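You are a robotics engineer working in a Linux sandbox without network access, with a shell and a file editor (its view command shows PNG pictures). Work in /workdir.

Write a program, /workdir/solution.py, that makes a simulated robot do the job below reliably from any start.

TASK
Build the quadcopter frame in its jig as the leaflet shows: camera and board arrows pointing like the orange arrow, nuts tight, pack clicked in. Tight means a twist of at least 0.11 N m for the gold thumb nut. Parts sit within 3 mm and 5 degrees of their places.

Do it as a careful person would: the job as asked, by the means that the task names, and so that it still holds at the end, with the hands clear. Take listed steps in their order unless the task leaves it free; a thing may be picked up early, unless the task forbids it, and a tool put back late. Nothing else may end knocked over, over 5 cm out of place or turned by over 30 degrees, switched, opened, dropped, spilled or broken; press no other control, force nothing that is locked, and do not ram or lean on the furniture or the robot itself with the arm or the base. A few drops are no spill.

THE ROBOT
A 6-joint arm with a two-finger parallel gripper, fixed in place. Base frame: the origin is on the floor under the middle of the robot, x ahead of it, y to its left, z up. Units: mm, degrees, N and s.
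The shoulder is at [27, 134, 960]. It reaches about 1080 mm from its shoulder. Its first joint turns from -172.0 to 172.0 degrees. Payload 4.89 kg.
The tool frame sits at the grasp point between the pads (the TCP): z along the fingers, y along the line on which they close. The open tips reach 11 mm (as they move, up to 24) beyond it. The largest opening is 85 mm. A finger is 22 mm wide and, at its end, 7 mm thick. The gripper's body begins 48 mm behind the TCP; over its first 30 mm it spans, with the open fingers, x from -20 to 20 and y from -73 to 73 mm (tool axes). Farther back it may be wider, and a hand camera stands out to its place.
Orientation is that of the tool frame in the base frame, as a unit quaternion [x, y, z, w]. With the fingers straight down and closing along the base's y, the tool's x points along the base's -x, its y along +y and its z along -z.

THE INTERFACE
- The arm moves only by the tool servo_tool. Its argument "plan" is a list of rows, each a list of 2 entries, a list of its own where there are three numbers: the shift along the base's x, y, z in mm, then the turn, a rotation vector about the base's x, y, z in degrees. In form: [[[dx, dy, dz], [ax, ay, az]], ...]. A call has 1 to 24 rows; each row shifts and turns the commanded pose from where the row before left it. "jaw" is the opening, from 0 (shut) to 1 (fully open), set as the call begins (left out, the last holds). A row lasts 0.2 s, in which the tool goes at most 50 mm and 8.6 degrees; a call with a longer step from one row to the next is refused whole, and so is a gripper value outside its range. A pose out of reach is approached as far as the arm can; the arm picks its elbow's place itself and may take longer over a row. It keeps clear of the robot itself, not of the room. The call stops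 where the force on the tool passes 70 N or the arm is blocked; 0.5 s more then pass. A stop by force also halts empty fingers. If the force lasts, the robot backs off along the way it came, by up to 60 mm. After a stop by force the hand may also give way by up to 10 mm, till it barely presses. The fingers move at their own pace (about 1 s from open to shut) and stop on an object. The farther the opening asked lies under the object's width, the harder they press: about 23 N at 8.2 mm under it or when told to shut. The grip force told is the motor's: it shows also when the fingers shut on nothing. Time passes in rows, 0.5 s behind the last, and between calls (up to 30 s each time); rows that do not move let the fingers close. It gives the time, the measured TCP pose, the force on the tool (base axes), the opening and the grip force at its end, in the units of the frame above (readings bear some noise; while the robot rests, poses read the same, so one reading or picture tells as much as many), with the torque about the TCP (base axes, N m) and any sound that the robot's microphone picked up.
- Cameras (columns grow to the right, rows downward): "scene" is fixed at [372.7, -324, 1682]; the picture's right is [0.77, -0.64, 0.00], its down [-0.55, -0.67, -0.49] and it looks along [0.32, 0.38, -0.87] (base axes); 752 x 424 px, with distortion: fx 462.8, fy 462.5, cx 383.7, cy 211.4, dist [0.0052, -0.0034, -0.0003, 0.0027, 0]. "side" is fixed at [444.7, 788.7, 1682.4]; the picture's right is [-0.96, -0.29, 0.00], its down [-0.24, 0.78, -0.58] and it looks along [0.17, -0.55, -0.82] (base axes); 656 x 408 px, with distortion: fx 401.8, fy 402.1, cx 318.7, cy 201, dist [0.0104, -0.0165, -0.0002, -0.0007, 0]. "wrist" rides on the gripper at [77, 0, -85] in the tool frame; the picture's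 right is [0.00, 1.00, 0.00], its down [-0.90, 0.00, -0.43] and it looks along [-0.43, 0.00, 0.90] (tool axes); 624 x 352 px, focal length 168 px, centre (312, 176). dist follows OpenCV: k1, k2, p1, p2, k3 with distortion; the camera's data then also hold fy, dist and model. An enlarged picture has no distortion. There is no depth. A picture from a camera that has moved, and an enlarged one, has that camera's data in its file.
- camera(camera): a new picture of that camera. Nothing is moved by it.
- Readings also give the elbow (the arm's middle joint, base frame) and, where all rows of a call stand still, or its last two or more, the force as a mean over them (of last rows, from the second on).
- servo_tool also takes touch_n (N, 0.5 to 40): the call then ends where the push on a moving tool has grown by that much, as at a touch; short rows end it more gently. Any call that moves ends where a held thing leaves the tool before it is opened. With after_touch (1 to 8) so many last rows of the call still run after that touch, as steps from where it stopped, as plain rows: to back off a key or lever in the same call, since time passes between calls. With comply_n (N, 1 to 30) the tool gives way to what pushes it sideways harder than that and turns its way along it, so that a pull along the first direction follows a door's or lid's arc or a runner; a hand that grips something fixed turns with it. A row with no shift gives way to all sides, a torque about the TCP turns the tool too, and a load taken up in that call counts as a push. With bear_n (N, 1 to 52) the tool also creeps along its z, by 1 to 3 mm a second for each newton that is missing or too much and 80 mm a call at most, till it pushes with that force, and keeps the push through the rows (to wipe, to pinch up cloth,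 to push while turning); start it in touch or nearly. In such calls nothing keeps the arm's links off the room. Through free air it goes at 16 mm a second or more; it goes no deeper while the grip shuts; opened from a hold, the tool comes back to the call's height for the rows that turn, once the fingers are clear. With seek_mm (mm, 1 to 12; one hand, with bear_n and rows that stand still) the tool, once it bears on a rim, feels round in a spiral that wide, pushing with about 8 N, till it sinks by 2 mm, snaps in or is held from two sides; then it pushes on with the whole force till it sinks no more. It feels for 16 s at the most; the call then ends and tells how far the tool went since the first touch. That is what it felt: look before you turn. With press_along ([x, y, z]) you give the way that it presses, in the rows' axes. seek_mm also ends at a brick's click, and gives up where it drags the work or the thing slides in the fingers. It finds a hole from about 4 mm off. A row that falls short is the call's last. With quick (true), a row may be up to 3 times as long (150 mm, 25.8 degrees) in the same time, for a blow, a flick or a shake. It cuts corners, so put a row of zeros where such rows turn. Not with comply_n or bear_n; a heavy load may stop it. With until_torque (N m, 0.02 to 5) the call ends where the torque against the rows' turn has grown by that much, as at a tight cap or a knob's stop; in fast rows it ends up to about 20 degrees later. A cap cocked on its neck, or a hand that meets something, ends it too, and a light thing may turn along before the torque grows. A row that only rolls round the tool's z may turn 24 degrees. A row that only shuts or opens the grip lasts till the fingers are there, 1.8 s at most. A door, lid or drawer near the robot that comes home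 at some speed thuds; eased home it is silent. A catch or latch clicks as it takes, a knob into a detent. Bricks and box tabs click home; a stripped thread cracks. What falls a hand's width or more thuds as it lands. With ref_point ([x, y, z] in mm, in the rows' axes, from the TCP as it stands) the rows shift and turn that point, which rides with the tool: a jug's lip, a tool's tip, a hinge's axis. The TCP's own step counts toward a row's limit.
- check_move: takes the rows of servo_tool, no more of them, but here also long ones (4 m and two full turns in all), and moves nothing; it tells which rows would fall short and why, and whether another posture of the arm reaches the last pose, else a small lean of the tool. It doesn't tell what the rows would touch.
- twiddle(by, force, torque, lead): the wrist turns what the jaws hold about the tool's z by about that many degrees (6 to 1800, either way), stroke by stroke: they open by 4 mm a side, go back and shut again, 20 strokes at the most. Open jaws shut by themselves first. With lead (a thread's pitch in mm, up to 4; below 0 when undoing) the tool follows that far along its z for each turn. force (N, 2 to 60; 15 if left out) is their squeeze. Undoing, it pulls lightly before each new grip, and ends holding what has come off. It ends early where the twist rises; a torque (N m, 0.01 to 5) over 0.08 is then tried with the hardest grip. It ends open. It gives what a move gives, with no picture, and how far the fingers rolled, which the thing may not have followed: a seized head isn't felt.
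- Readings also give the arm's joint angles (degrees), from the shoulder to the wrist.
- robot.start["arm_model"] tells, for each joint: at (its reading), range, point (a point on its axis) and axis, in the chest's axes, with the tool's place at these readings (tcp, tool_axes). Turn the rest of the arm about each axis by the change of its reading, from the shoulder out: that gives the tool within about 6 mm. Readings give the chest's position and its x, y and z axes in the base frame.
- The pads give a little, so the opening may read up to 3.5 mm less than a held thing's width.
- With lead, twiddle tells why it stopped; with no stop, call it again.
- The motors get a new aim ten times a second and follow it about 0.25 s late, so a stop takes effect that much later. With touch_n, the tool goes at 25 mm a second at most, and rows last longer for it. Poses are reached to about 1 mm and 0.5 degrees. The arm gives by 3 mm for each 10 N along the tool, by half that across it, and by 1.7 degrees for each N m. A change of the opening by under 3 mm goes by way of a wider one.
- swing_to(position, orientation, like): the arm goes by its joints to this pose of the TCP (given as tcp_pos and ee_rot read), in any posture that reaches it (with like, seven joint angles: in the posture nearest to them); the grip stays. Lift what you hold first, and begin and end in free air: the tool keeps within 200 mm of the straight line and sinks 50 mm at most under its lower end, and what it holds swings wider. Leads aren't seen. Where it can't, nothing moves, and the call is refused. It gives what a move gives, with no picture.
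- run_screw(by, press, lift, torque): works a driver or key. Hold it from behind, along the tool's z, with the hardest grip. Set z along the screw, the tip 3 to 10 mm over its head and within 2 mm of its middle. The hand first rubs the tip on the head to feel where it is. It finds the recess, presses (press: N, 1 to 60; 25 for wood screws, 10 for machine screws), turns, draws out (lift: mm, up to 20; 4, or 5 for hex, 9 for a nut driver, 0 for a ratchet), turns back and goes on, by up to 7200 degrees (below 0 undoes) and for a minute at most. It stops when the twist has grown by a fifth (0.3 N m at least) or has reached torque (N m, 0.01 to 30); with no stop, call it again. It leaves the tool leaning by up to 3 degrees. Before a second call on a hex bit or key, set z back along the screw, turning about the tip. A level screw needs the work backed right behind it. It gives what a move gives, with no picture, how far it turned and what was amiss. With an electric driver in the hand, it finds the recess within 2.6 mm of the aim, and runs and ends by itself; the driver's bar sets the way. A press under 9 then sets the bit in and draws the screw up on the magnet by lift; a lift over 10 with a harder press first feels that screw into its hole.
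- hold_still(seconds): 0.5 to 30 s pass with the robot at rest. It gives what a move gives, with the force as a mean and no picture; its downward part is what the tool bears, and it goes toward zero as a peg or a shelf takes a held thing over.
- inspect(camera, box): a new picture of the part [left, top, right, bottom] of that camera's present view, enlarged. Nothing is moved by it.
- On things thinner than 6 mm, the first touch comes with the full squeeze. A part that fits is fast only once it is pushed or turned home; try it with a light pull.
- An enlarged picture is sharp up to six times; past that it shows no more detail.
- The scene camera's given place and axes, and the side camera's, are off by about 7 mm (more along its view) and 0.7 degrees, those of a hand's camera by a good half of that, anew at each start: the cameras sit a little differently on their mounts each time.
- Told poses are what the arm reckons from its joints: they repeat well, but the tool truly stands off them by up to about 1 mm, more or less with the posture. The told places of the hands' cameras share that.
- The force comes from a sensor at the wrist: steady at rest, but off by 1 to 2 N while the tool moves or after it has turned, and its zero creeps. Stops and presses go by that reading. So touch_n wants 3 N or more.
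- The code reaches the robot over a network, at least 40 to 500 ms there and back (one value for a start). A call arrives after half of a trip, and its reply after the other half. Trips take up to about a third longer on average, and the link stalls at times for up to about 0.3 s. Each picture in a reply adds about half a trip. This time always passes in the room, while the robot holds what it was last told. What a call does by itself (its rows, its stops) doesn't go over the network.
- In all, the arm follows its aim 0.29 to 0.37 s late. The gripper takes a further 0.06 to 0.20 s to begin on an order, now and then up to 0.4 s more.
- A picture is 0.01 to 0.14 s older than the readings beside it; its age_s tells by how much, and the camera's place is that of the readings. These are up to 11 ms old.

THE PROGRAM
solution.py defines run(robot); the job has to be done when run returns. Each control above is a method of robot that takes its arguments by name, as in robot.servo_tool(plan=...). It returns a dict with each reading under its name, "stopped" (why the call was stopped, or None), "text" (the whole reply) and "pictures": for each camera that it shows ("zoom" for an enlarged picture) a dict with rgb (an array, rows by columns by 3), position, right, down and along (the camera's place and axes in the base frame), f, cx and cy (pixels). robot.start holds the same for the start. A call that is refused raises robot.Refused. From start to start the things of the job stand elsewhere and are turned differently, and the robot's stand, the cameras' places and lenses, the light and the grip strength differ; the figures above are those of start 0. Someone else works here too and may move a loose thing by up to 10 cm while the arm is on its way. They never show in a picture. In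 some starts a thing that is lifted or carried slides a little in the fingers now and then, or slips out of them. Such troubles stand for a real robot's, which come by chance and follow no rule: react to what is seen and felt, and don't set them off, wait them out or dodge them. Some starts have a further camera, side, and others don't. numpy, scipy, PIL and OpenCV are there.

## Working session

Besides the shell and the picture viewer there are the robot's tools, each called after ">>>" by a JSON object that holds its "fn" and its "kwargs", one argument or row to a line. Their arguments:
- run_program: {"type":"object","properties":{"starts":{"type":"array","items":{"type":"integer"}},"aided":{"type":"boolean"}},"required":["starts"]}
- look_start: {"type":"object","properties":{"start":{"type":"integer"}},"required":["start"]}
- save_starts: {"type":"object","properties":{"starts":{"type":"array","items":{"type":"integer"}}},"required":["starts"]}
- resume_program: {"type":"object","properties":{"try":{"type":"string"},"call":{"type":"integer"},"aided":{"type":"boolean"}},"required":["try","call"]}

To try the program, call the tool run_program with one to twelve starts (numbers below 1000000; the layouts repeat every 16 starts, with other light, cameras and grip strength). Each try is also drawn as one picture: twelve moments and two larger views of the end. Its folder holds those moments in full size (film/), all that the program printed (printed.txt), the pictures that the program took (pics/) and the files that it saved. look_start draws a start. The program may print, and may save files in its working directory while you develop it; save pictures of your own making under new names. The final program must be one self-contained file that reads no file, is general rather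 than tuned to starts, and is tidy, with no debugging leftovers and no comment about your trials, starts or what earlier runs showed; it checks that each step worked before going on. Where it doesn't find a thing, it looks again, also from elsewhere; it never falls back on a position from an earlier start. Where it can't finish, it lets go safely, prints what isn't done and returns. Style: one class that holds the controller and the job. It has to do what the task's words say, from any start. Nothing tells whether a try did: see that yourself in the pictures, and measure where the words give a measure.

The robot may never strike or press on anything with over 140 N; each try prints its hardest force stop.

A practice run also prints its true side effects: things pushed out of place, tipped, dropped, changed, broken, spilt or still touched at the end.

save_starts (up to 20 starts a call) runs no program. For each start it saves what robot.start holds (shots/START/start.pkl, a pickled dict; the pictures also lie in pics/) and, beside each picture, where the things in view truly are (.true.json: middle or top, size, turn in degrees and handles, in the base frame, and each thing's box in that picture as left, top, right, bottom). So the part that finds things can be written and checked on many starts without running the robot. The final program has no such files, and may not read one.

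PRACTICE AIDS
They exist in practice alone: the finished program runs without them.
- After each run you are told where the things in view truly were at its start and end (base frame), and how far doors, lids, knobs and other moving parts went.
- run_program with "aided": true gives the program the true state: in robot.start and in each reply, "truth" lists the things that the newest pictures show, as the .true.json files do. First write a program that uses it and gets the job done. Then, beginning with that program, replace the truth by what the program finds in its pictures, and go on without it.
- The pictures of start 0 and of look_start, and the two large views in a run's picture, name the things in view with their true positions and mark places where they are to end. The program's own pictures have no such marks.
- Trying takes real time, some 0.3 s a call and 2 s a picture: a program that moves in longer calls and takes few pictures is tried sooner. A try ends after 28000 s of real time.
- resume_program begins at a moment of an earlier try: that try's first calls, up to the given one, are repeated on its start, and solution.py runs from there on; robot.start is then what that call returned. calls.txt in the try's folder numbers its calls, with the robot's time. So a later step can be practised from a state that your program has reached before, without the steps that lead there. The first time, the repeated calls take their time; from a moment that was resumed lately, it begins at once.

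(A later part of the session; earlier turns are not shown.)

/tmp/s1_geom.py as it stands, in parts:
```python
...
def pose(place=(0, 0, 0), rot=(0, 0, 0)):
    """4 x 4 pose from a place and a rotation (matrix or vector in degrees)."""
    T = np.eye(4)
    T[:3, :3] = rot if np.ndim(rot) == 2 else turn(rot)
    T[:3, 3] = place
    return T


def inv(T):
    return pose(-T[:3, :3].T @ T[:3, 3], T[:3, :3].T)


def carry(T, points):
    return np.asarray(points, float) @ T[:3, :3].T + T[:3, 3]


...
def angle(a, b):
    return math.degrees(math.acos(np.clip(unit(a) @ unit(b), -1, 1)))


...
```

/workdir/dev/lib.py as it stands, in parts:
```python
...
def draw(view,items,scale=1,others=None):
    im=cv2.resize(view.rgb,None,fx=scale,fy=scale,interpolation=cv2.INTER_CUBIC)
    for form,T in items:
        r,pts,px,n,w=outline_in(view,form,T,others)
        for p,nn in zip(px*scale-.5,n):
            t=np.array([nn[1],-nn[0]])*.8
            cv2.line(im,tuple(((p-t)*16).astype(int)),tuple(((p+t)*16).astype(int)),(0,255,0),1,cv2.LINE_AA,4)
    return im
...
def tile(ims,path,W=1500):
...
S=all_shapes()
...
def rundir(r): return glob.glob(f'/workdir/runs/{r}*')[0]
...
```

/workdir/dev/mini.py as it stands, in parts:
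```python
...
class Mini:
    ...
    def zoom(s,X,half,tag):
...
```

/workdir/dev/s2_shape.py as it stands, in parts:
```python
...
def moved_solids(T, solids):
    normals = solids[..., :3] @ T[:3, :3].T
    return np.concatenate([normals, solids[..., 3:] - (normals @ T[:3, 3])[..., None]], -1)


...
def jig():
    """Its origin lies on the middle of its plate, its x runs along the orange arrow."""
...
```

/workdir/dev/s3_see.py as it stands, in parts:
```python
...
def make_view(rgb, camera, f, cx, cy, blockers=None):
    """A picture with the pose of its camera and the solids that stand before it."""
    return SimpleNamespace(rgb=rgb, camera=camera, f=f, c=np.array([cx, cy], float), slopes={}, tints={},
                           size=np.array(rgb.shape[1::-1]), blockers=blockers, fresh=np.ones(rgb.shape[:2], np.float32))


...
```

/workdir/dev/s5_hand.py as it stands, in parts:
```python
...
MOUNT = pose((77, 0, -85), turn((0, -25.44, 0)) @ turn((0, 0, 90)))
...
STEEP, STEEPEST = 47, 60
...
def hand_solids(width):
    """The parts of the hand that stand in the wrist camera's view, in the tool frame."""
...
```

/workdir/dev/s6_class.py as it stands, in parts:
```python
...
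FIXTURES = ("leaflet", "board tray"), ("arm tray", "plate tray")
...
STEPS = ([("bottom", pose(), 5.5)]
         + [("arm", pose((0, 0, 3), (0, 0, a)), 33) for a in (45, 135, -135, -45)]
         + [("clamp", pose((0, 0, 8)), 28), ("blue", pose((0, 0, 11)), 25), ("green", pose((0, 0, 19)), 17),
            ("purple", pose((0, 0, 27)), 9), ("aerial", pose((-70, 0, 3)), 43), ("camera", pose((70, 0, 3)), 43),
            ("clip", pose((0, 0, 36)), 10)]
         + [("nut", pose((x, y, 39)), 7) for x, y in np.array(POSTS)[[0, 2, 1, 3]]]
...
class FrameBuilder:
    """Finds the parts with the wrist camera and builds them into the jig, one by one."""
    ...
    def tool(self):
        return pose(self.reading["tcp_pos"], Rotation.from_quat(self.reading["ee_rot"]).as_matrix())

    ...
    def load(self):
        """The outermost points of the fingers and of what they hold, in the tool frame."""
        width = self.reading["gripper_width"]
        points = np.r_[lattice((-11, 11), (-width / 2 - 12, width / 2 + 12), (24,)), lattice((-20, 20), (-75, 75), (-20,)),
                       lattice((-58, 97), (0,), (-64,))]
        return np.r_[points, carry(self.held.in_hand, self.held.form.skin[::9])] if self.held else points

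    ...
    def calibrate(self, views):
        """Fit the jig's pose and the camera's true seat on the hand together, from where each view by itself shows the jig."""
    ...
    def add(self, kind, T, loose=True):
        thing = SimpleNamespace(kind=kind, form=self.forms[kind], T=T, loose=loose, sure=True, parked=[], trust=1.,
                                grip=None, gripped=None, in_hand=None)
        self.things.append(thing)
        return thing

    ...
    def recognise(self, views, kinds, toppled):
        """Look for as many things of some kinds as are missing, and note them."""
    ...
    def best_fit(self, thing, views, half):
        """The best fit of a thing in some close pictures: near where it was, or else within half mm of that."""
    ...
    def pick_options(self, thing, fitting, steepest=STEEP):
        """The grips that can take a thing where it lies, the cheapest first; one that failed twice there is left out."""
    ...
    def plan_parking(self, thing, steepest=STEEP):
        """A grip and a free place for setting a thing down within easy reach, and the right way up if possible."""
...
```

>>> {"fn": "run_program", "kwargs": {
  "starts": [408,409,410,411,412,413,414,415]
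}}

```text
start 408: the program ran to its end; ended at 918 s after 421 calls; force stops 0; side effects: none; picture: runs/034_start408/film.png
truly, at the start (base frame, mm): studded bottom plate middle [591.0, 204.0, 775.0], turned -90.0 degrees; motor arm middle [918.0, 377.0, 763.0], turned 63.0 degrees; motor arm middle [767.0, 57.0, 765.0], turned -64.0 degrees; motor arm middle [799.0, 350.0, 775.0], turned 50.0 degrees; motor arm middle [771.0, 230.0, 766.0], turned -163.0 degrees; red clamp plate middle [865.0, -152.0, 759.0], turned -90.0 degrees; blue speed controller middle [865.0, -245.0, 759.0], turned 0.0 degrees; green flight controller middle [865.0, -328.0, 759.0], turned 90.0 degrees; purple video board middle [785.0, -328.0, 759.0], turned -90.0 degrees; orange camera mount middle [836.0, -439.0, 756.0], turned 42.0 degrees; blue aerial mount middle [786.0, -200.0, 755.0], turned 167.0 degrees; clip plate middle [608.0, -184.0, 759.0], turned 70.0 degrees; gold thumb nut middle [838.0, 33.0, 751.0], turned 112.0 degrees; gold thumb nut middle [712.0, -122.0, 751.0], turned -131.0 degrees; gold thumb nut middle [719.0, -71.0, 747.0], turned -6.0 degrees; gold thumb nut middle [1004.0, -201.0, 745.0], turned 163.0 degrees
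truly, at the end (base frame, mm): studded bottom plate middle [795.0, 50.0, 779.0], turned -90.0 degrees; motor arm middle [918.0, 377.0, 763.0], turned 63.0 degrees; motor arm middle [844.0, 96.0, 778.0], turned 41.0 degrees; motor arm middle [843.0, 2.0, 778.0], turned -45.0 degrees; motor arm middle [824.0, 93.0, 758.0], turned 55.0 degrees; red clamp plate middle [865.0, -152.0, 759.0], turned -90.0 degrees; blue speed controller middle [865.0, -245.0, 759.0], turned 0.0 degrees; green flight controller middle [865.0, -328.0, 759.0], turned 90.0 degrees; purple video board middle [785.0, -328.0, 759.0], turned -90.0 degrees; orange camera mount middle [836.0, -439.0, 756.0], turned 42.0 degrees; blue aerial mount middle [786.0, -200.0, 755.0], turned 167.0 degrees; clip plate middle [608.0, -184.0, 759.0], turned 70.0 degrees; gold thumb nut middle [661.0, 258.0, 745.0], turned 69.0 degrees; gold thumb nut middle [712.0, -122.0, 751.0], turned -131.0 degrees; gold thumb nut middle [719.0, -71.0, 747.0], turned -6.0 degrees; gold thumb nut middle [1004.0, -201.0, 745.0], turned 163.0 degrees
Stopped, as the arm could not be fitted. Not fitted: arm, arm, clamp, blue, green, purple, aerial, camera, clip, nut, nut, nut, nut, pack

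start 409: the program ran to its end; ended at 1633 s after 531 calls; force stops 0; side effects: none; picture: runs/034_start409/film.png
truly, at the start (base frame, mm): studded bottom plate middle [628.0, 77.0, 777.0], turned -46.0 degrees; motor arm middle [780.0, 539.0, 766.0], turned -142.0 degrees; motor arm middle [605.0, 374.0, 762.0], turned -75.0 degrees; motor arm middle [772.0, 430.0, 778.0], turned 13.0 degrees; motor arm middle [791.0, 127.0, 765.0], turned -10.0 degrees; red clamp plate middle [815.0, -102.0, 759.0], turned -90.0 degrees; blue speed controller middle [815.0, -195.0, 759.0], turned 0.0 degrees; green flight controller middle [815.0, -278.0, 759.0], turned 90.0 degrees; purple video board middle [735.0, -278.0, 759.0], turned -90.0 degrees; orange camera mount middle [711.0, 221.0, 756.0], turned -76.0 degrees; blue aerial mount middle [776.0, 12.0, 753.0], turned -120.0 degrees; clip plate middle [510.0, -179.0, 750.0], turned -80.0 degrees; gold thumb nut middle [873.0, -315.0, 747.0], turned 99.0 degrees; gold thumb nut middle [754.0, -117.0, 751.0], turned 73.0 degrees; gold thumb nut middle [554.0, -195.0, 745.0], turned 102.0 degrees; gold thumb nut middle [637.0, -1.0, 748.0], turned -10.0 degrees
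truly, at the end (base frame, mm): studded bottom plate middle [745.0, 100.0, 779.0], turned -90.0 degrees; motor arm middle [696.0, 147.0, 778.0], turned 137.0 degrees; motor arm middle [697.0, 53.0, 778.0], turned -136.0 degrees; motor arm middle [794.0, 147.0, 778.0], turned 43.0 degrees; motor arm middle [793.0, 53.0, 778.0], turned -45.0 degrees; red clamp plate middle [745.0, 101.0, 765.0], turned -90.0 degrees; blue speed controller middle [745.0, 101.0, 771.0], turned -90.0 degrees; green flight controller middle [745.0, 101.0, 779.0], turned -90.0 degrees; purple video board middle [745.0, 101.0, 787.0], turned -90.0 degrees; orange camera mount middle [745.0, 24.0, 775.0], turned -90.0 degrees; blue aerial mount middle [745.0, 198.0, 784.0], turned -90.0 degrees; clip plate middle [745.0, 100.0, 799.0], turned -90.0 degrees; gold thumb nut middle [724.0, 30.0, 800.0], turned 20.0 degrees; gold thumb nut middle [766.0, 31.0, 800.0], turned 45.0 degrees; gold thumb nut middle [724.0, 170.0, 800.0], turned 132.0 degrees; gold thumb nut middle [766.0, 171.0, 800.0], turned -55.0 degrees
The frame is built.

start 410: the program ran to its end; ended at 1723 s after 582 calls; force stops 0; side effects: none; picture: runs/034_start410/film.png
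truly, at the start (base frame, mm): studded bottom plate middle [642.0, 127.0, 778.0], turned -102.0 degrees; motor arm middle [784.0, 248.0, 751.0], turned -173.0 degrees; motor arm middle [754.0, 569.0, 759.0], turned 0.0 degrees; motor arm middle [776.0, 106.0, 771.0], turned -60.0 degrees; motor arm middle [761.0, 472.0, 772.0], turned -84.0 degrees; red clamp plate middle [810.0, -76.0, 759.0], turned -84.0 degrees; blue speed controller middle [821.0, -168.0, 759.0], turned 6.0 degrees; green flight controller middle [830.0, -251.0, 759.0], turned 96.0 degrees; purple video board middle [750.0, -260.0, 759.0], turned -84.0 degrees; orange camera mount middle [557.0, -307.0, 756.0], turned -93.0 degrees; blue aerial mount middle [727.0, -409.0, 749.0], turned -169.0 degrees; clip plate middle [531.0, -86.0, 760.0], turned 81.0 degrees; gold thumb nut middle [869.0, 45.0, 745.0], turned -87.0 degrees; gold thumb nut middle [813.0, -376.0, 745.0], turned -80.0 degrees; gold thumb nut middle [697.0, 34.0, 751.0], turned 77.0 degrees; yellow clip-in pack middle [623.0, -178.0, 759.0], turned 50.0 degrees
truly, at the end (base frame, mm): studded bottom plate middle [745.0, 100.0, 779.0], turned -90.0 degrees; motor arm middle [696.0, 146.0, 778.0], turned 138.0 degrees; motor arm middle [793.0, 53.0, 778.0], turned -44.0 degrees; motor arm middle [793.0, 148.0, 778.0], turned 45.0 degrees; motor arm middle [697.0, 52.0, 778.0], turned -136.0 degrees; red clamp plate middle [745.0, 100.0, 765.0], turned -90.0 degrees; blue speed controller middle [745.0, 100.0, 771.0], turned -90.0 degrees; green flight controller middle [745.0, 100.0, 779.0], turned -90.0 degrees; purple video board middle [745.0, 100.0, 787.0], turned -90.0 degrees; orange camera mount middle [745.0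, 24.0, 775.0], turned -90.0 degrees; blue aerial mount middle [744.0, 198.0, 784.0], turned -89.0 degrees; clip plate middle [745.0, 100.0, 799.0], turned 90.0 degrees; gold thumb nut middle [766.0, 30.0, 800.0], turned -129.0 degrees; gold thumb nut middle [724.0, 30.0, 800.0], turned -86.0 degrees; gold thumb nut middle [766.0, 170.0, 800.0], turned 70.0 degrees; gold thumb nut middle [724.0, 170.0, 800.0], turned -137.0 degrees
The frame is built.

start 411: the program ran to its end; ended at 1633 s after 561 calls; force stops 0; side effects: none; picture: runs/034_start411/film.png
truly, at the start (base frame, mm): studded bottom plate middle [656.0, 178.0, 769.0], turned -4.0 degrees; motor arm middle [909.0, 406.0, 766.0], turned 106.0 degrees; motor arm middle [814.0, 377.0, 774.0], turned -45.0 degrees; motor arm middle [759.0, 254.0, 770.0], turned -176.0 degrees; motor arm middle [919.0, 200.0, 765.0], turned 125.0 degrees; red clamp plate middle [915.0, -206.0, 759.0], turned -90.0 degrees; blue speed controller middle [915.0, -299.0, 759.0], turned 0.0 degrees; green flight controller middle [915.0, -382.0, 759.0], turned 90.0 degrees; purple video board middle [835.0, -382.0, 759.0], turned -90.0 degrees; orange camera mount middle [855.0, -270.0, 762.0], turned 174.0 degrees; blue aerial mount middle [840.0, -467.0, 750.0], turned 137.0 degrees; clip plate middle [790.0, 23.0, 765.0], turned -55.0 degrees; gold thumb nut middle [749.0, -367.0, 751.0], turned -33.0 degrees; gold thumb nut middle [993.0, 34.0, 745.0], turned 49.0 degrees; gold thumb nut middle [792.0, -133.0, 745.0], turned 78.0 degrees; gold thumb nut middle [656.0, -261.0, 745.0], turned -112.0 degrees
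truly, at the end (base frame, mm): studded bottom plate middle [845.0, 0.0, 779.0], turned -90.0 degrees; motor arm middle [797.0, -48.0, 778.0], turned -134.0 degrees; motor arm middle [893.0, -48.0, 778.0], turned -44.0 degrees; motor arm middle [797.0, 47.0, 778.0], turned 136.0 degrees; motor arm middle [892.0, 48.0, 778.0], turned 46.0 degrees; red clamp plate middle [845.0, 0.0, 765.0], turned -90.0 degrees; blue speed controller middle [845.0, 0.0, 771.0], turned -90.0 degrees; green flight controller middle [845.0, 0.0, 779.0], turned -90.0 degrees; purple video board middle [845.0, 0.0, 787.0], turned -90.0 degrees; orange camera mount middle [845.0, -77.0, 775.0], turned -90.0 degrees; blue aerial mount middle [845.0, 97.0, 784.0], turned -90.0 degrees; clip plate middle [845.0, 0.0, 799.0], turned 90.0 degrees; gold thumb nut middle [824.0, 70.0, 800.0], turned -23.0 degrees; gold thumb nut middle [824.0, -70.0, 800.0], turned 45.0 degrees; gold thumb nut middle [866.0, 70.0, 800.0], turned 82.0 degrees; gold thumb nut middle [866.0, -70.0, 800.0], turned -125.0 degrees
The frame is built.

start 412: the program ran to its end; ended at 1689 s after 496 calls; force stops 0; side effects: none; picture: runs/034_start412/film.png
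truly, at the start (base frame, mm): studded bottom plate middle [657.0, 61.0, 778.0], turned -115.0 degrees; motor arm middle [768.0, 542.0, 775.0], turned -164.0 degrees; motor arm middle [548.0, 380.0, 759.0], turned -34.0 degrees; motor arm middle [739.0, 243.0, 751.0], turned 179.0 degrees; motor arm middle [731.0, 409.0, 777.0], turned 129.0 degrees; red clamp plate middle [815.0, -102.0, 759.0], turned -90.0 degrees; blue speed controller middle [815.0, -195.0, 759.0], turned 0.0 degrees; green flight controller middle [815.0, -278.0, 759.0], turned 90.0 degrees; purple video board middle [735.0, -278.0, 759.0], turned -90.0 degrees; orange camera mount middle [536.0, -185.0, 756.0], turned -101.0 degrees; blue aerial mount middle [647.0, -293.0, 752.0], turned -34.0 degrees; clip plate middle [547.0, 76.0, 765.0], turned 77.0 degrees; gold thumb nut middle [682.0, -398.0, 745.0], turned -61.0 degrees; gold thumb nut middle [639.0, 134.0, 749.0], turned -153.0 degrees; gold thumb nut middle [725.0, -37.0, 745.0], turned -54.0 degrees; gold thumb nut middle [780.0, 106.0, 751.0], turned -162.0 degrees
truly, at the end (base frame, mm): studded bottom plate middle [745.0, 100.0, 779.0], turned -90.0 degrees; motor arm middle [698.0, 52.0, 778.0], turned -134.0 degrees; motor arm middle [793.0, 52.0, 778.0], turned -46.0 degrees; motor arm middle [697.0, 148.0, 778.0], turned 135.0 degrees; motor arm middle [793.0, 148.0, 778.0], turned 45.0 degrees; red clamp plate middle [745.0, 100.0, 765.0], turned -90.0 degrees; blue speed controller middle [745.0, 100.0, 771.0], turned -90.0 degrees; green flight controller middle [745.0, 100.0, 779.0], turned -90.0 degrees; purple video board middle [745.0, 100.0, 787.0], turned -90.0 degrees; orange camera mount middle [744.0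, 23.0, 775.0], turned -90.0 degrees; blue aerial mount middle [745.0, 198.0, 784.0], turned -90.0 degrees; clip plate middle [745.0, 100.0, 799.0], turned 90.0 degrees; gold thumb nut middle [724.0, 170.0, 800.0], turned -50.0 degrees; gold thumb nut middle [766.0, 170.0, 800.0], turned 171.0 degrees; gold thumb nut middle [724.0, 30.0, 800.0], turned -82.0 degrees; gold thumb nut middle [766.0, 30.0, 800.0], turned 48.0 degrees
The frame is built.

start 413: the program ran to its end; ended at 1838 s after 598 calls; force stops 0; side effects: none; picture: runs/034_start413/film.png
truly, at the start (base frame, mm): studded bottom plate middle [588.0, 211.0, 773.0], turned 104.0 degrees; motor arm middle [850.0, 397.0, 775.0], turned 162.0 degrees; motor arm middle [777.0, 296.0, 775.0], turned 80.0 degrees; motor arm middle [737.0, -8.0, 765.0], turned -111.0 degrees; motor arm middle [884.0, -4.0, 765.0], turned -108.0 degrees; red clamp plate middle [855.0, -192.0, 759.0], turned -90.0 degrees; blue speed controller middle [855.0, -285.0, 759.0], turned 0.0 degrees; green flight controller middle [855.0, -368.0, 759.0], turned 90.0 degrees; purple video board middle [775.0, -368.0, 759.0], turned -90.0 degrees; orange camera mount middle [739.0, -268.0, 762.0], turned -156.0 degrees; blue aerial mount middle [753.0, -451.0, 750.0], turned 52.0 degrees; clip plate middle [568.0, -233.0, 757.0], turned -93.0 degrees; gold thumb nut middle [750.0, 107.0, 751.0], turned 104.0 degrees; gold thumb nut middle [925.0, 28.0, 745.0], turned -87.0 degrees; gold thumb nut middle [962.0, -417.0, 745.0], turned 133.0 degrees; gold thumb nut middle [621.0, -418.0, 745.0], turned -104.0 degrees
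truly, at the end (base frame, mm): studded bottom plate middle [795.0, 0.0, 779.0], turned 90.0 degrees; motor arm middle [843.0, 48.0, 778.0], turned 45.0 degrees; motor arm middle [842.0, -48.0, 778.0], turned -46.0 degrees; motor arm middle [746.0, 47.0, 778.0], turned 136.0 degrees; motor arm middle [746.0, -48.0, 778.0], turned -136.0 degrees; red clamp plate middle [795.0, 0.0, 765.0], turned -90.0 degrees; blue speed controller middle [795.0, 0.0, 771.0], turned -90.0 degrees; green flight controller middle [795.0, 0.0, 779.0], turned -90.0 degrees; purple video board middle [795.0, 0.0, 787.0], turned -90.0 degrees; orange camera mount middle [795.0, -76.0, 775.0], turned -90.0 degrees; blue aerial mount middle [795.0, 98.0, 784.0], turned -90.0 degrees; clip plate middle [795.0, 0.0, 799.0], turned -90.0 degrees; gold thumb nut middle [816.0, -70.0, 800.0], turned 167.0 degrees; gold thumb nut middle [774.0, 70.0, 800.0], turned -122.0 degrees; gold thumb nut middle [774.0, -70.0, 800.0], turned -158.0 degrees; gold thumb nut middle [816.0, 70.0, 800.0], turned -90.0 degrees
The frame is built.

start 414: the program ran to its end; ended at 1591 s after 521 calls; force stops 0; side effects: none; picture: runs/034_start414/film.png
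truly, at the start (base frame, mm): studded bottom plate middle [632.0, -57.0, 777.0], turned -160.0 degrees; motor arm middle [687.0, 243.0, 765.0], turned -134.0 degrees; motor arm middle [560.0, 250.0, 759.0], turned -108.0 degrees; motor arm middle [823.0, 458.0, 759.0], turned -131.0 degrees; motor arm middle [765.0, 122.0, 762.0], turned 4.0 degrees; red clamp plate middle [815.0, -252.0, 759.0], turned -90.0 degrees; blue speed controller middle [815.0, -345.0, 759.0], turned 0.0 degrees; green flight controller middle [815.0, -428.0, 759.0], turned 90.0 degrees; purple video board middle [735.0, -428.0, 759.0], turned -90.0 degrees; orange camera mount middle [871.0, 20.0, 756.0], turned 178.0 degrees; blue aerial mount middle [998.0, -277.0, 749.0], turned -152.0 degrees; clip plate middle [561.0, -237.0, 757.0], turned -92.0 degrees; gold thumb nut middle [584.0, -502.0, 745.0], turned 92.0 degrees; gold thumb nut middle [878.0, -98.0, 745.0], turned -68.0 degrees; gold thumb nut middle [550.0, -397.0, 745.0], turned 30.0 degrees; gold thumb nut middle [859.0, -330.0, 751.0], turned 47.0 degrees
truly, at the end (base frame, mm): studded bottom plate middle [745.0, -50.0, 779.0], turned -90.0 degrees; motor arm middle [794.0, -3.0, 778.0], turned 42.0 degrees; motor arm middle [793.0, -98.0, 778.0], turned -46.0 degrees; motor arm middle [696.0, -97.0, 778.0], turned -137.0 degrees; motor arm middle [697.0, -3.0, 778.0], turned 136.0 degrees; red clamp plate middle [745.0, -50.0, 765.0], turned -90.0 degrees; blue speed controller middle [745.0, -50.0, 771.0], turned -90.0 degrees; green flight controller middle [745.0, -50.0, 779.0], turned -90.0 degrees; purple video board middle [745.0, -50.0, 787.0], turned -90.0 degrees; orange camera mount middle [746.0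, -127.0, 775.0], turned -90.0 degrees; blue aerial mount middle [745.0, 48.0, 784.0], turned -90.0 degrees; clip plate middle [745.0, -50.0, 799.0], turned -90.0 degrees; gold thumb nut middle [724.0, -120.0, 800.0], turned 110.0 degrees; gold thumb nut middle [766.0, 20.0, 800.0], turned -97.0 degrees; gold thumb nut middle [766.0, -120.0, 800.0], turned 40.0 degrees; gold thumb nut middle [724.0, 20.0, 800.0], turned 28.0 degrees
The frame is built.

start 415: the program ran to its end; ended at 1822 s after 649 calls; force stops 0; side effects: none; picture: runs/034_start415/film.png
truly, at the start (base frame, mm): studded bottom plate middle [643.0, 123.0, 781.0], turned -89.0 degrees; motor arm middle [933.0, 436.0, 768.0], turned -35.0 degrees; motor arm middle [728.0, 381.0, 759.0], turned -90.0 degrees; motor arm middle [841.0, 251.0, 770.0], turned 122.0 degrees; motor arm middle [737.0, 176.0, 764.0], turned 92.0 degrees; red clamp plate middle [915.0, -152.0, 759.0], turned -90.0 degrees; blue speed controller middle [915.0, -245.0, 759.0], turned 0.0 degrees; green flight controller middle [915.0, -328.0, 759.0], turned 90.0 degrees; purple video board middle [835.0, -328.0, 759.0], turned -90.0 degrees; orange camera mount middle [798.0, 144.0, 761.0], turned 180.0 degrees; blue aerial mount middle [787.0, -187.0, 755.0], turned -123.0 degrees; clip plate middle [706.0, -50.0, 763.0], turned -179.0 degrees; gold thumb nut middle [941.0, 94.0, 751.0], turned 44.0 degrees; gold thumb nut middle [971.0, -228.0, 747.0], turned 90.0 degrees; gold thumb nut middle [1019.0, -314.0, 745.0], turned 93.0 degrees; gold thumb nut middle [741.0, -378.0, 751.0], turned 0.0 degrees
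truly, at the end (base frame, mm): studded bottom plate middle [845.0, 50.0, 779.0], turned -90.0 degrees; motor arm middle [893.0, 97.0, 778.0], turned 44.0 degrees; motor arm middle [796.0, 2.0, 778.0], turned -136.0 degrees; motor arm middle [797.0, 97.0, 778.0], turned 136.0 degrees; motor arm middle [893.0, 2.0, 778.0], turned -45.0 degrees; red clamp plate middle [845.0, 50.0, 765.0], turned -90.0 degrees; blue speed controller middle [845.0, 50.0, 771.0], turned -90.0 degrees; green flight controller middle [845.0, 50.0, 779.0], turned -90.0 degrees; purple video board middle [845.0, 50.0, 787.0], turned -90.0 degrees; orange camera mount middle [846.0, -27.0, 775.0], turned -90.0 degrees; blue aerial mount middle [845.0, 148.0, 784.0], turned -89.0 degrees; clip plate middle [845.0, 50.0, 798.0], turned 90.0 degrees; gold thumb nut middle [824.0, 119.0, 800.0], turned 101.0 degrees; gold thumb nut middle [824.0, -21.0, 800.0], turned -36.0 degrees; gold thumb nut middle [866.0, 120.0, 800.0], turned -138.0 degrees; gold thumb nut middle [866.0, -20.0, 800.0], turned -92.0 degrees
The frame is built.
```

```bash
cd /workdir/dev; cat fp.py; R=/workdir/runs/034_start408; ls $R; ls $R/pics | wc -l; sed -n '175,425p' $R/calls.txt | cut -c1-110 | awk '{printf "%s\n", $0}' | head -12; head -3 $R/calls.txt | cut -c1-300
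```

```text
import sys,glob,json,cv2,numpy as np,os
d=glob.glob(f'/workdir/runs/{sys.argv[1]}*')[0]
F=sorted(glob.glob(d+'/pics/*zoom.png')); ims=[]
for k in eval('['+sys.argv[2]+']'):
    f=F[k]; j=json.load(open(f[:-4]+'.json')); im=cv2.resize(cv2.imread(f),(400,226),interpolation=cv2.INTER_AREA)
    cv2.putText(im,os.path.basename(f)[:4]+str(np.round(j['position']).astype(int)),(3,14),0,.45,(255,0,255),1); ims.append(im)
while len(ims)%4: ims.append(0*ims[0])
cv2.imwrite('/tmp/a.png',np.vstack([np.hstack(ims[i:i+4]) for i in range(0,len(ims),4)]))
calls.txt
film
film.png
pics
printed.txt
solution.py
288
175 370.7 s servo_tool
176 371.1 s inspect
177 373.4 s servo_tool
178 373.7 s inspect
179 379.2 s servo_tool
180 380.3 s servo_tool
181 381.7 s servo_tool
182 383.8 s servo_tool
183 384.1 s inspect
184 390.5 s servo_tool
185 393.6 s servo_tool
186 394.0 s inspect
1 2.0 s servo_tool
2 4.1 s servo_tool
3 4.4 s inspect
```

View /workdir/runs/034_start408/film.png

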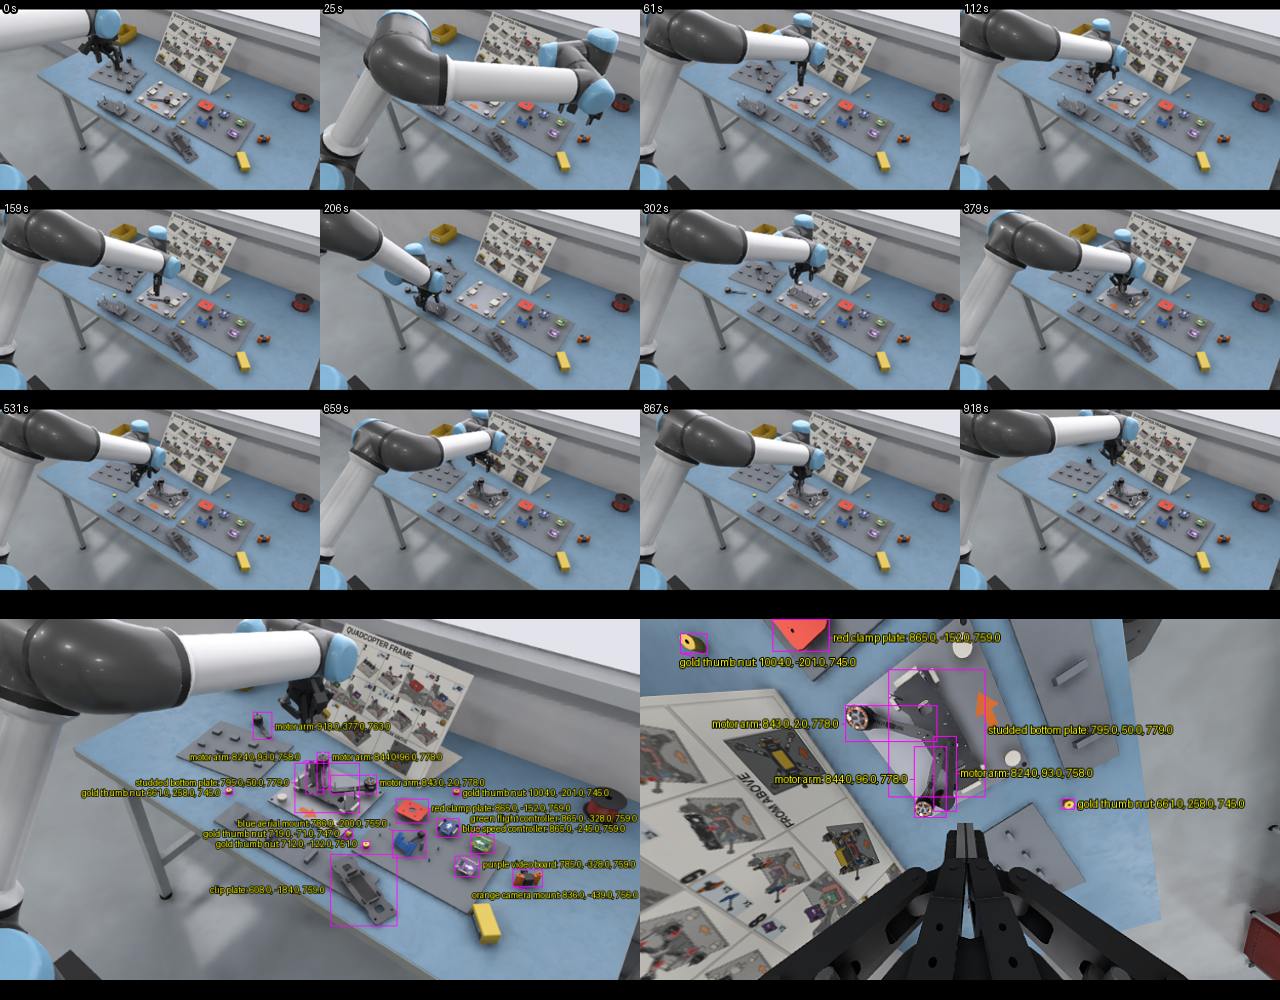

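```bash
cd /workdir/dev; R=/workdir/runs/034_start408; grep inspect $R/calls.txt | awk '{printf "%d:%s(%d) ", NR-1,$1,$2}' | cut -c600-; python fp.py 034_start408 "*range(72,100)"
```

```text
54(324) 57:156(330) 58:158(332) 59:163(343) 60:166(352) 61:168(354) 62:174(365) 63:176(371) 64:178(373) 65:183(384) 66:186(394) 67:188(397) 68:194(409) 69:198(420) 70:200(423) 71:202(429) 72:204(431) 73:206(435) 74:208(437) 75:216(459) 76:218(461) 77:220(468) 78:222(470) 79:230(493) 80:232(495) 81:234(501) 82:236(503) 83:238(507) 84:240(509) 85:248(531) 86:250(534) 87:252(542) 88:254(545) 89:262(569) 90:264(572) 91:266(577) 92:268(579) 93:270(583) 94:272(585) 95:280(608) 96:282(610) 97:284(615) 98:286(618) 99:288(621) 100:290(624) 101:298(645) 102:300(647) 103:302(653) 104:304(655) 105:306(659) 106:308(661) 107:316(685) 108:318(688) 109:320(694) 110:322(696) 111:324(700) 112:326(702) 113:334(725) 114:336(727) 115:338(733) 116:340(735) 117:342(739) 118:344(741) 119:353(768) 120:355(770) 121:357(776) 122:359(778) 123:361(782) 124:363(784) 125:372(810) 126:374(812) 127:376(818) 128:378(821) 129:380(824) 130:382(827) 131:390(849) 132:392(852) 133:394(857) 134:396(860) 135:404(882) 136:406(885) 137:408(891) 138:410(893) 139:412(897) 140:414(899) 
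```

View /tmp/a.png

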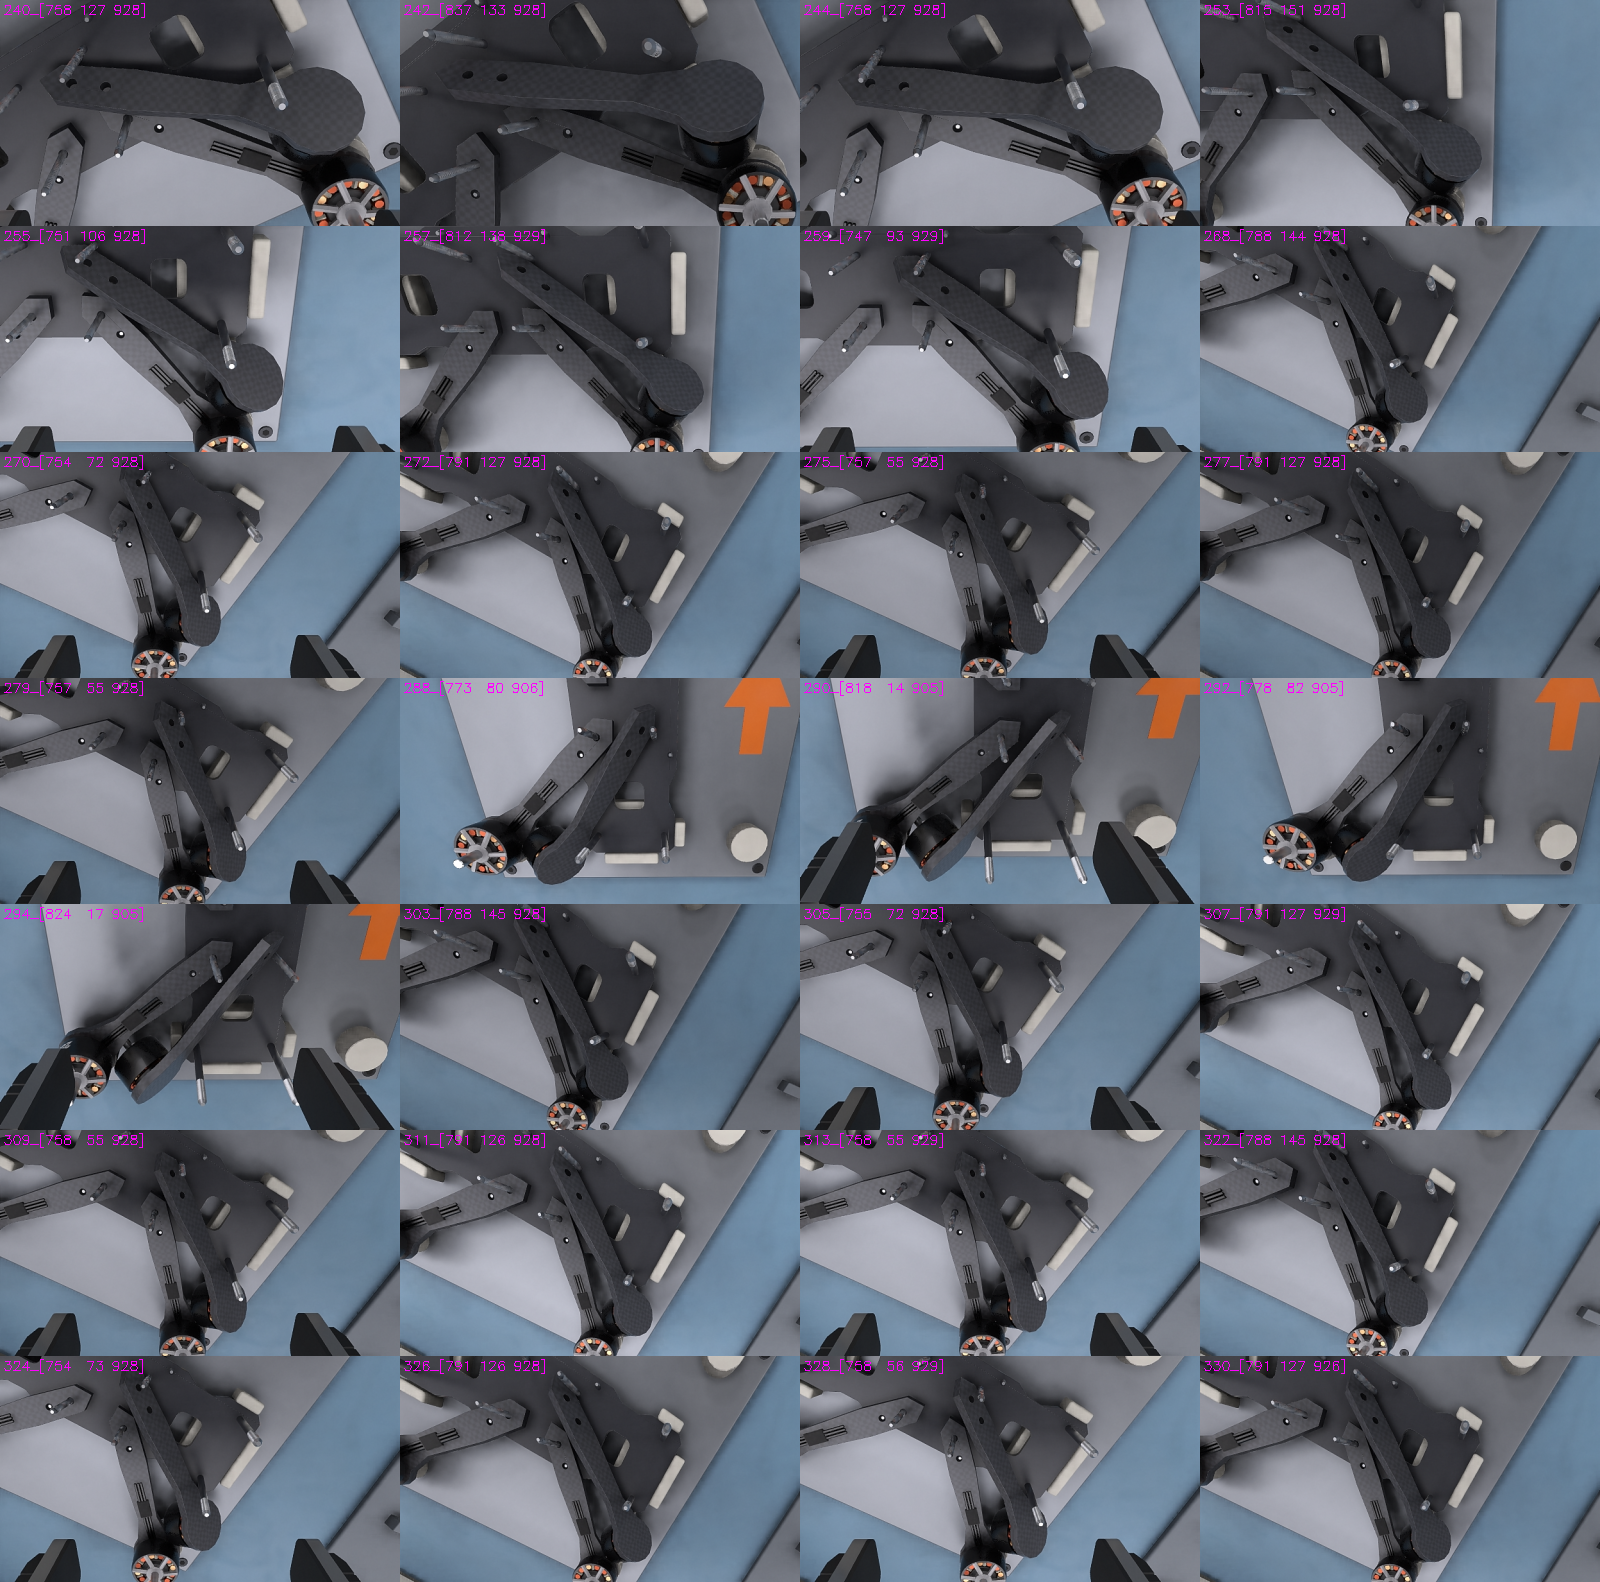

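```bash
cd /workdir/dev; cat s5_hand.py; grep -n "def motor_arm" -A22 s2_shape.py; cat > /tmp/t37.py <<'E'
exec(open('/workdir/dev/lib.py').read())
def fview(r,k,b):
    f=sorted(glob.glob(rundir(r)+'/pics/*zoom.png'))[k]; p=json.load(open(f[:-4]+'.json')); rgb=cv2.imread(f)[:,:,::-1].copy()
    axes=Rotation.from_matrix(np.c_[p["right"],p["down"],p["along"]]).as_matrix();tool=pose(p["position"],axes)@inv(MOUNT)
    v=make_view(rgb,tool@b.mount,p['f'],p['cx'],p['cy'],moved_solids(tool,hand_solids(85)));v.tool=tool;return v
if __name__=='__main__':
    r='034_start408';b=FrameBuilder(_R);b.jig=pose((795,50,746),(0,0,-90))
    V=[fview(r,k,b) for k in range(2,23)]
    b.calibrate(V[12:13]+V[15:]);b.add('jig',b.jig,False);b.frame=b.jig@pose(9.7*Z)
    for v in V: v.camera=v.tool@b.mount
    for kinds in FIXTURES: b.recognise(V[:15],kinds,False)
    b.add('bottom',b.frame,False)
    for k,seat,_ in STEPS[1:3]: b.add('arm',b.frame@seat,False)
    b.done=3
    W=[fview(r,k,b) for k in (72,73)]
    t=b.add('arm',pose((824,93,758),(0,0,55))@pose(-S['arm'].middle))
    f=b.best_fit(t,W,25);t.T=f.T;print(f.merit,carry(t.T,t.form.middle),angle(t.T[:3,2],Z),t.T[:3,:3])
    b.aim=W[1].tool
    ims=[draw(v,[(x.form,x.T) for x in b.things if x.kind in('arm','bottom')]) for v in W+[fview(r,k,b) for k in (85,86)]]
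    ims+=[cv2.resize(fview(r,k,b).rgb,None,fx=.5,fy=.5) for k in range(64,72)]
    tile(ims,'/tmp/a.png',1260)
    print(len(b.pick_options(t,False)),len(b.pick_options(t,False,STEEPEST)),b.plan_parking(t))
    state={k:v for k,v in vars(b).items() if k not in ('robot','forms','grips','reading')}
    for x in b.things: x.form=None
    pickle.dump(state,open(rundir(r)+'/state208.pkl','wb'))
E
python /tmp/t37.py
```

```text
# ---------------------------------------------------------------- the arm and its hand

DOWN = np.diag([-1., 1., -1.])
OPEN = 85.2
MOUNT = pose((77, 0, -85), turn((0, -25.44, 0)) @ turn((0, 0, 90)))
SHOULDER = np.array([60., 0., 960.])
FARTHEST = 1090
GIRTH = 66
STEEP, STEEPEST = 47, 60


def tip(width):
    """How far the finger tips reach past the TCP at an opening."""
    return 24.5 - 13 * ((width - 10) / 75) ** 2


def lean_of(T):
    return angle(T[:3, 2], -Z)


def backed(T, by):
    return shifted(T, -by * T[:3, 2])


def posture(T):
    """The arm's first and last joint angles for a tool pose, whether it reaches it, and points along its wrist and forearm."""
    axis = T[:3, 2]
    wrist = T[:3, 3] - 242 * axis
    out = wrist - SHOULDER
    first = heading(out) - math.degrees(math.asin(133 / max(math.hypot(*out[:2]), 134)))
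    side = turn(first * Z) @ Y
    link = unit(np.cross(axis, side))
    last = math.degrees(math.atan2(-np.cross(link, T[:3, 0]) @ axis, -link @ T[:3, 0]))
    knee = wrist - 100 * link
    forearm = SHOULDER - knee + 133 * side
    stretch = np.linalg.norm(forearm)
    return SimpleNamespace(first=first, last=last, stretch=stretch,
                           within=250 < stretch < 806 and abs(last) < 167 and abs(axis @ side) < .87,
                           joints=np.array([wrist + 70 * axis, wrist, wrist - 50 * axis, wrist - 50 * link, knee, knee - 65 * side]
                                           + [knee - 130 * side + k * forearm / stretch for k in (0, 60, 120)]))


def between(A, B, step, turn_step=8.):
    """Tool poses from A to B, A left out. The hand spins the way round that its last joint allows."""
    leans, spins = [], []
    for T in (A, B):
        lean, arm = swing(-Z, T[:3, 2]), posture(T)
        leans.append(turn_of(lean))
        spins.append(arm.first - arm.last + wrap(heading(-lean.T @ T[:3, 0]) - arm.first + arm.last))
    sweep_angle = abs(spins[1] - spins[0]) + np.linalg.norm(leans[1] - leans[0])
    n = max(1, math.ceil(max(apart(A, B)[0] / step, sweep_angle / turn_step) - 1e-6))
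    ways = zip(*(np.linspace(*ends, n + 1)[1:] for ends in ((A[:3, 3], B[:3, 3]), leans, spins)))
    return [pose(place, turn(lean) @ turn(spin * Z) @ DOWN) for place, lean, spin in ways]


def hand_boxes(shut, opened):
    """What the hand sweeps as it comes in and shuts: rows of x from, x to, |y| from, |y| to, front z, margin."""
    end, inner, outer = tip(shut), shut / 2 + 1.5, opened / 2
    return np.array([[-10, 10, inner, outer + 7, end, 1], [-7.5, 7.5, inner, outer + 14, end - 4, 1.5],
                     [-19, 19, inner - 2, outer + 31, end - 33, 3], [-20, 20, 0, 65 + opened / 10.6, -46, 4],
                     [-42, 42, 0, 45, -85, 5], [-58, -35, 0, 20, -76, 5], [40, 97, 0, 18, -64, 5]])


def room(T, boxes, points, floor):
    """How far the hand at pose T may advance along its z before it meets the floor or one of the points."""
    if T[2, 2] > -.3:
        return -99.
    lowest = np.minimum(boxes[:, 0] * T[2, 0], boxes[:, 1] * T[2, 0]) - boxes[:, 3] * abs(T[2, 1]) + boxes[:, 4] * T[2, 2]
    free = (T[2, 3] + lowest.min() - floor) / -T[2, 2]
    x, y, z = ((points - T[:3, 3]) @ T[:3, :3]).T
    near = (abs(x) < 105) & (abs(y) < 80) & (z > -250)
    x, y, z = x[near], abs(y[near]), z[near]
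    for x0, x1, y0, y1, front, margin in boxes:
        under = (x > x0 - margin) & (x < x1 + margin) & (y >= y0) & (y < y1 + margin)
        free = min(free, z[under].min(initial=999) - front)
    joints = posture(T).joints
    high = points[points[:, 2] > joints[:, 2].min() - GIRTH]
    if joints[:, 2].min() < floor + GIRTH or np.linalg.norm(high[:, None] - joints, axis=2).min(initial=999) < GIRTH:
        return -99.
    return free


def hand_solids(width):
    """The parts of the hand that stand in the wrist camera's view, in the tool frame."""
    end, half = tip(width), width / 2
    spans = [((-21, 21), (-75, 75), (-120, -46))]
    for s in (-1, 1):
        spans += [((-11, 11), (s * half, s * (half + 7)), (end - 38, end + .5)),
                  ((-8, 8), (s * (half + 7), s * (half + 14)), (end - 38, end - 4)),
                  ((-20, 20), (s * (half - 2), s * (half + 33)), (-50, end - 35))]
    return np.array([hull(lattice(*span)) for span in spans])


def grips(spots, axes, width, depths, pitches, cost=0., fitting=True, aside=0.):
    """Tool poses, in a part's frame, that hold it across an axis with the finger tips level with a spot, or aside of it.

    depths are the least and the wished reach of the tips past that spot; only a fitting grip builds the part in.
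    """
    found = []
    for spot, axis, side, pitch in itertools.product(spots, axes, (1, -1), sorted({wrap(s * p) for p in pitches for s in (1, -1)})):
        y = side * axis
        z = turn(pitch * y) @ (-X if axis[2] else -Z)
        T = pose(spot, np.c_[np.cross(y, z), y, z]) @ pose((aside, 0, -tip(width)))
        found.append(SimpleNamespace(T=T, width=width, pitch=abs(pitch), least=depths[0], depth=depths[1],
                                     fitting=fitting and abs(pitch) <= 30, cost=cost + abs(spot[0] - spots[0][0]) / 25))
    return found


def all_grips():
    slight, any_pitch, fine = (0, 12, 24, 40, 55), range(0, 181, 15), np.arange(0, 181, 7.5)
    level = [turn(a * Z) @ X for a in range(0, 180, 15)]

    def edgewise(z, axes, width):
        """Grips with the corners of the fingers, for flat things that lie far out, hemmed in or upside down."""
        pitches = [p for lean in (0, 18, 26, 34, 42, 46, 52) for p in (lean, 180 - lean)]
        return ([g for aside in (-10, 10) for g in grips([(0, 0, z)], axes, width, (0, 3), pitches, 3, False, aside)]
                + grips([(0, 0, z)], axes, width, (0, 3), (168, 180), 1, False))

    def pinches(spots, z, thickness):
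        """Grips across the thickness of flat things, for when they stand on edge."""
        return [g for x, y in spots for g in grips([(x, y, z)], [Z], thickness, (0, 4), any_pitch, 3, False)]

    plate = (grips([(x, 0, 1.5) for x in (0, -10, 10, -20, 20)], [Y], 56, (.3, 5), slight, .5) + edgewise(1.5, [Y], 56)
             + pinches(lattice((0, -45, 45), (-22, 22)), 1.5, 3))
    flat_board = (grips([(0, 0, 4)], [X, Y], 40, (1, 3.5), slight) + edgewise(4, [X, Y], 40)
                  + grips([(0, 0, 4)], level[3::6], 53, (.5, 3.5), (0, 12, 168, 180), 2.5, False) + pinches(STUDS, 4, 7.6)
                  + [g for x, y in STUDS for z, pitch in ((6.6, 0), (1.2, 180)) for aside in (-6, 0, 6)
                     for g in grips([(x, y, z)], level[::2], 7.6, (0, 1.6), [pitch], 4, False, aside)])
    mount = (grips([(0, 0, 21)], [Y], 52.2, (-2, 8), any_pitch)
             + grips([(0, 0, z) for z in (8, 17, 27)], [Y], 52.2, (-2, 8), fine, .8, False)
             + grips([(0, y, z) for y in (-23, 23) for z in (17, 25)], [X], 10.2, (0, 8), fine, 2, False)
             + grips([(0, y, 16.7) for y in (-21, 21)], [Z], 32.5, (0, 6), any_pitch, 2, False))
    nut = grips([(0, 0, 5.5)], level, 16, (-1.5, 4.3), any_pitch)
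    for grip in nut:
        grip.fitting = grip.pitch == 0
    for aside in (-7, 0, 7):
        nut += grips([(0, 0, 5.5)], [Y], 16, (-1.5, 4.3), fine, .6, False, aside)
        nut += grips([(0, 0, 5.5)], [Z], 11, (-3, 4.3), any_pitch, 3, False, aside)
        nut += grips([(0, 0, 5.5)], level * bool(aside), 16, (-1.5, 4.3), (0, 15, 30, 150, 165, 180), .8, False, aside)
    return {"bottom": plate + [g for s in (-15.25, 15.25) for spot, axis in (((s, 0, 20), Y), ((0, s, 20), X))
                               for g in grips([spot], [axis], 33.5, (0, 9), any_pitch, 1.2)],
            "clip": plate + grips([(0, 0, 10)], [X], 78.8, (0, 6), slight, 1)
            + [g for x in (-28, 28) for g in grips([(x, 0, 8)], [Y], 40.6, (0, 4), slight, 1.6)],
            "blue": flat_board, "green": flat_board, "purple": flat_board, "camera": mount, "nut": nut,
            "aerial": mount + grips([(-.866 * k, 0, 10.5 + k / 2) for k in (20, 35)], [Y], 4.1, (0, 4), any_pitch, 3, False),
            "clamp": grips([(0, 0, 1.5)], [Y], 54, (.3, 4), slight) + grips([(0, 0, 1.5)], [X], 64, (.3, 4), slight, .3)
            + edgewise(1.5, [Y], 54) + edgewise(1.5, [X], 64) + pinches(ring(20, n=8), 1.5, 3),
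            "arm": grips([(x, 0, 2.5) for x in (44, 37, 52, 60)], [Y], 15.6, (.3, 2.5), slight)
            + grips([(110, 0, 15)], level, 28.6, (-1, 6), fine, 1, False)
            + grips([(55, 0, 2.5)], [Z], 5, (0, 5), any_pitch, 2, False),
            "pack": grips([(0, 0, 18)], [Y], 34, (0, 9), any_pitch) + grips([(0, 0, 15)], [X], 72, (-4, 6), any_pitch, 1, False)
            + grips([(x, 0, 15) for x in (0, -20, 20)], [Z], 30, (-4, 6), any_pitch, 1, False)
            + [g for x in (-20, 20) for g in grips([(x, 0, 17)], [Y], 34, (0, 9), any_pitch, 1.2, False)]}

201:def motor_arm():
202-    """Its origin is where the frame's middle comes to lie, its x runs out to the motor."""
203-    pad = [tuple(p) for p in ring(16, 110)[:6]]
204-    bar, neck = [(81.6, 5.95), (44, 7.93), (16.7, 6.95), (9.7, 0)], [(98, 10.3)]
205-    cores = [mirrored(bar), mirrored(neck + bar[:1]), ring(16, 110, 0, 8)]
206-    return shape([slab(mirrored(pad + neck + bar), 0, 5, cores),
207-                  mark(ring(1.8, 21.57, 0, 12), 5, weight=3), mark(ring(1.8, 34, 0, 12), 5, weight=3),
208-                  block((67.7, 79.4), (-3.5, 3.5), (5, 6.8), 0, .6, foot=0),
209-                  rod(14.3, 5, 22.5, 110, 0, (.3, 1.5)), rod(5.5, 22.5, 24.5, 110, 0, (0, .5), .5),
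210-                  rod(2.45, 25, 39, 110, 0, (0, 1), .7)],
211-                 way("copper", np.tile(at_height(ring(10, 110, n=8), 22), (2, 1)),
212-                     lattice((-24, 0, 24), (-12, -6, 0, 6, 12), (0,)), (0, 6, 15)),
213-                 way("dark", np.r_[lattice(range(16, 100, 10), (0,), (3,)), lattice((101, 110, 119), (-8, 0, 8), (10, 18))],
214-                     [turn_of(turn((0, a, 0)) @ turn((b, 0, 0))) for a in (-12, -6, 0) for b in (-93, 93)], (0, 6)))
215-
216-
217-def clamp_plate():
218-    pieces = [slab(quartered([(32, 19), (29.66, 24.66), (24, 27)]), 0, 3, [quartered([(32, 19), (24, 27)])])]
219-    for z, facing in ((0, -Z), (3, Z)):
220-        pieces += [mark(ring(1.9, x, y, 12), z, facing, 2.5) for x, y in STUDS] + [mark(ring(8, n=24), z, facing)]
221-    return shape(pieces, way("red", lattice((-24, -10, 10, 24), (-20, -8, 8, 20), (3,)), FLAT, (0, 6, 17)), period=180)
222-
223-
0.6810190515879624 [824.6   88.18 758.56] 133.32450514096982 [[ 0.56  0.53  0.63]
 [ 0.82 -0.44 -0.36]
 [ 0.09  0.72 -0.69]]
0 0 None
```

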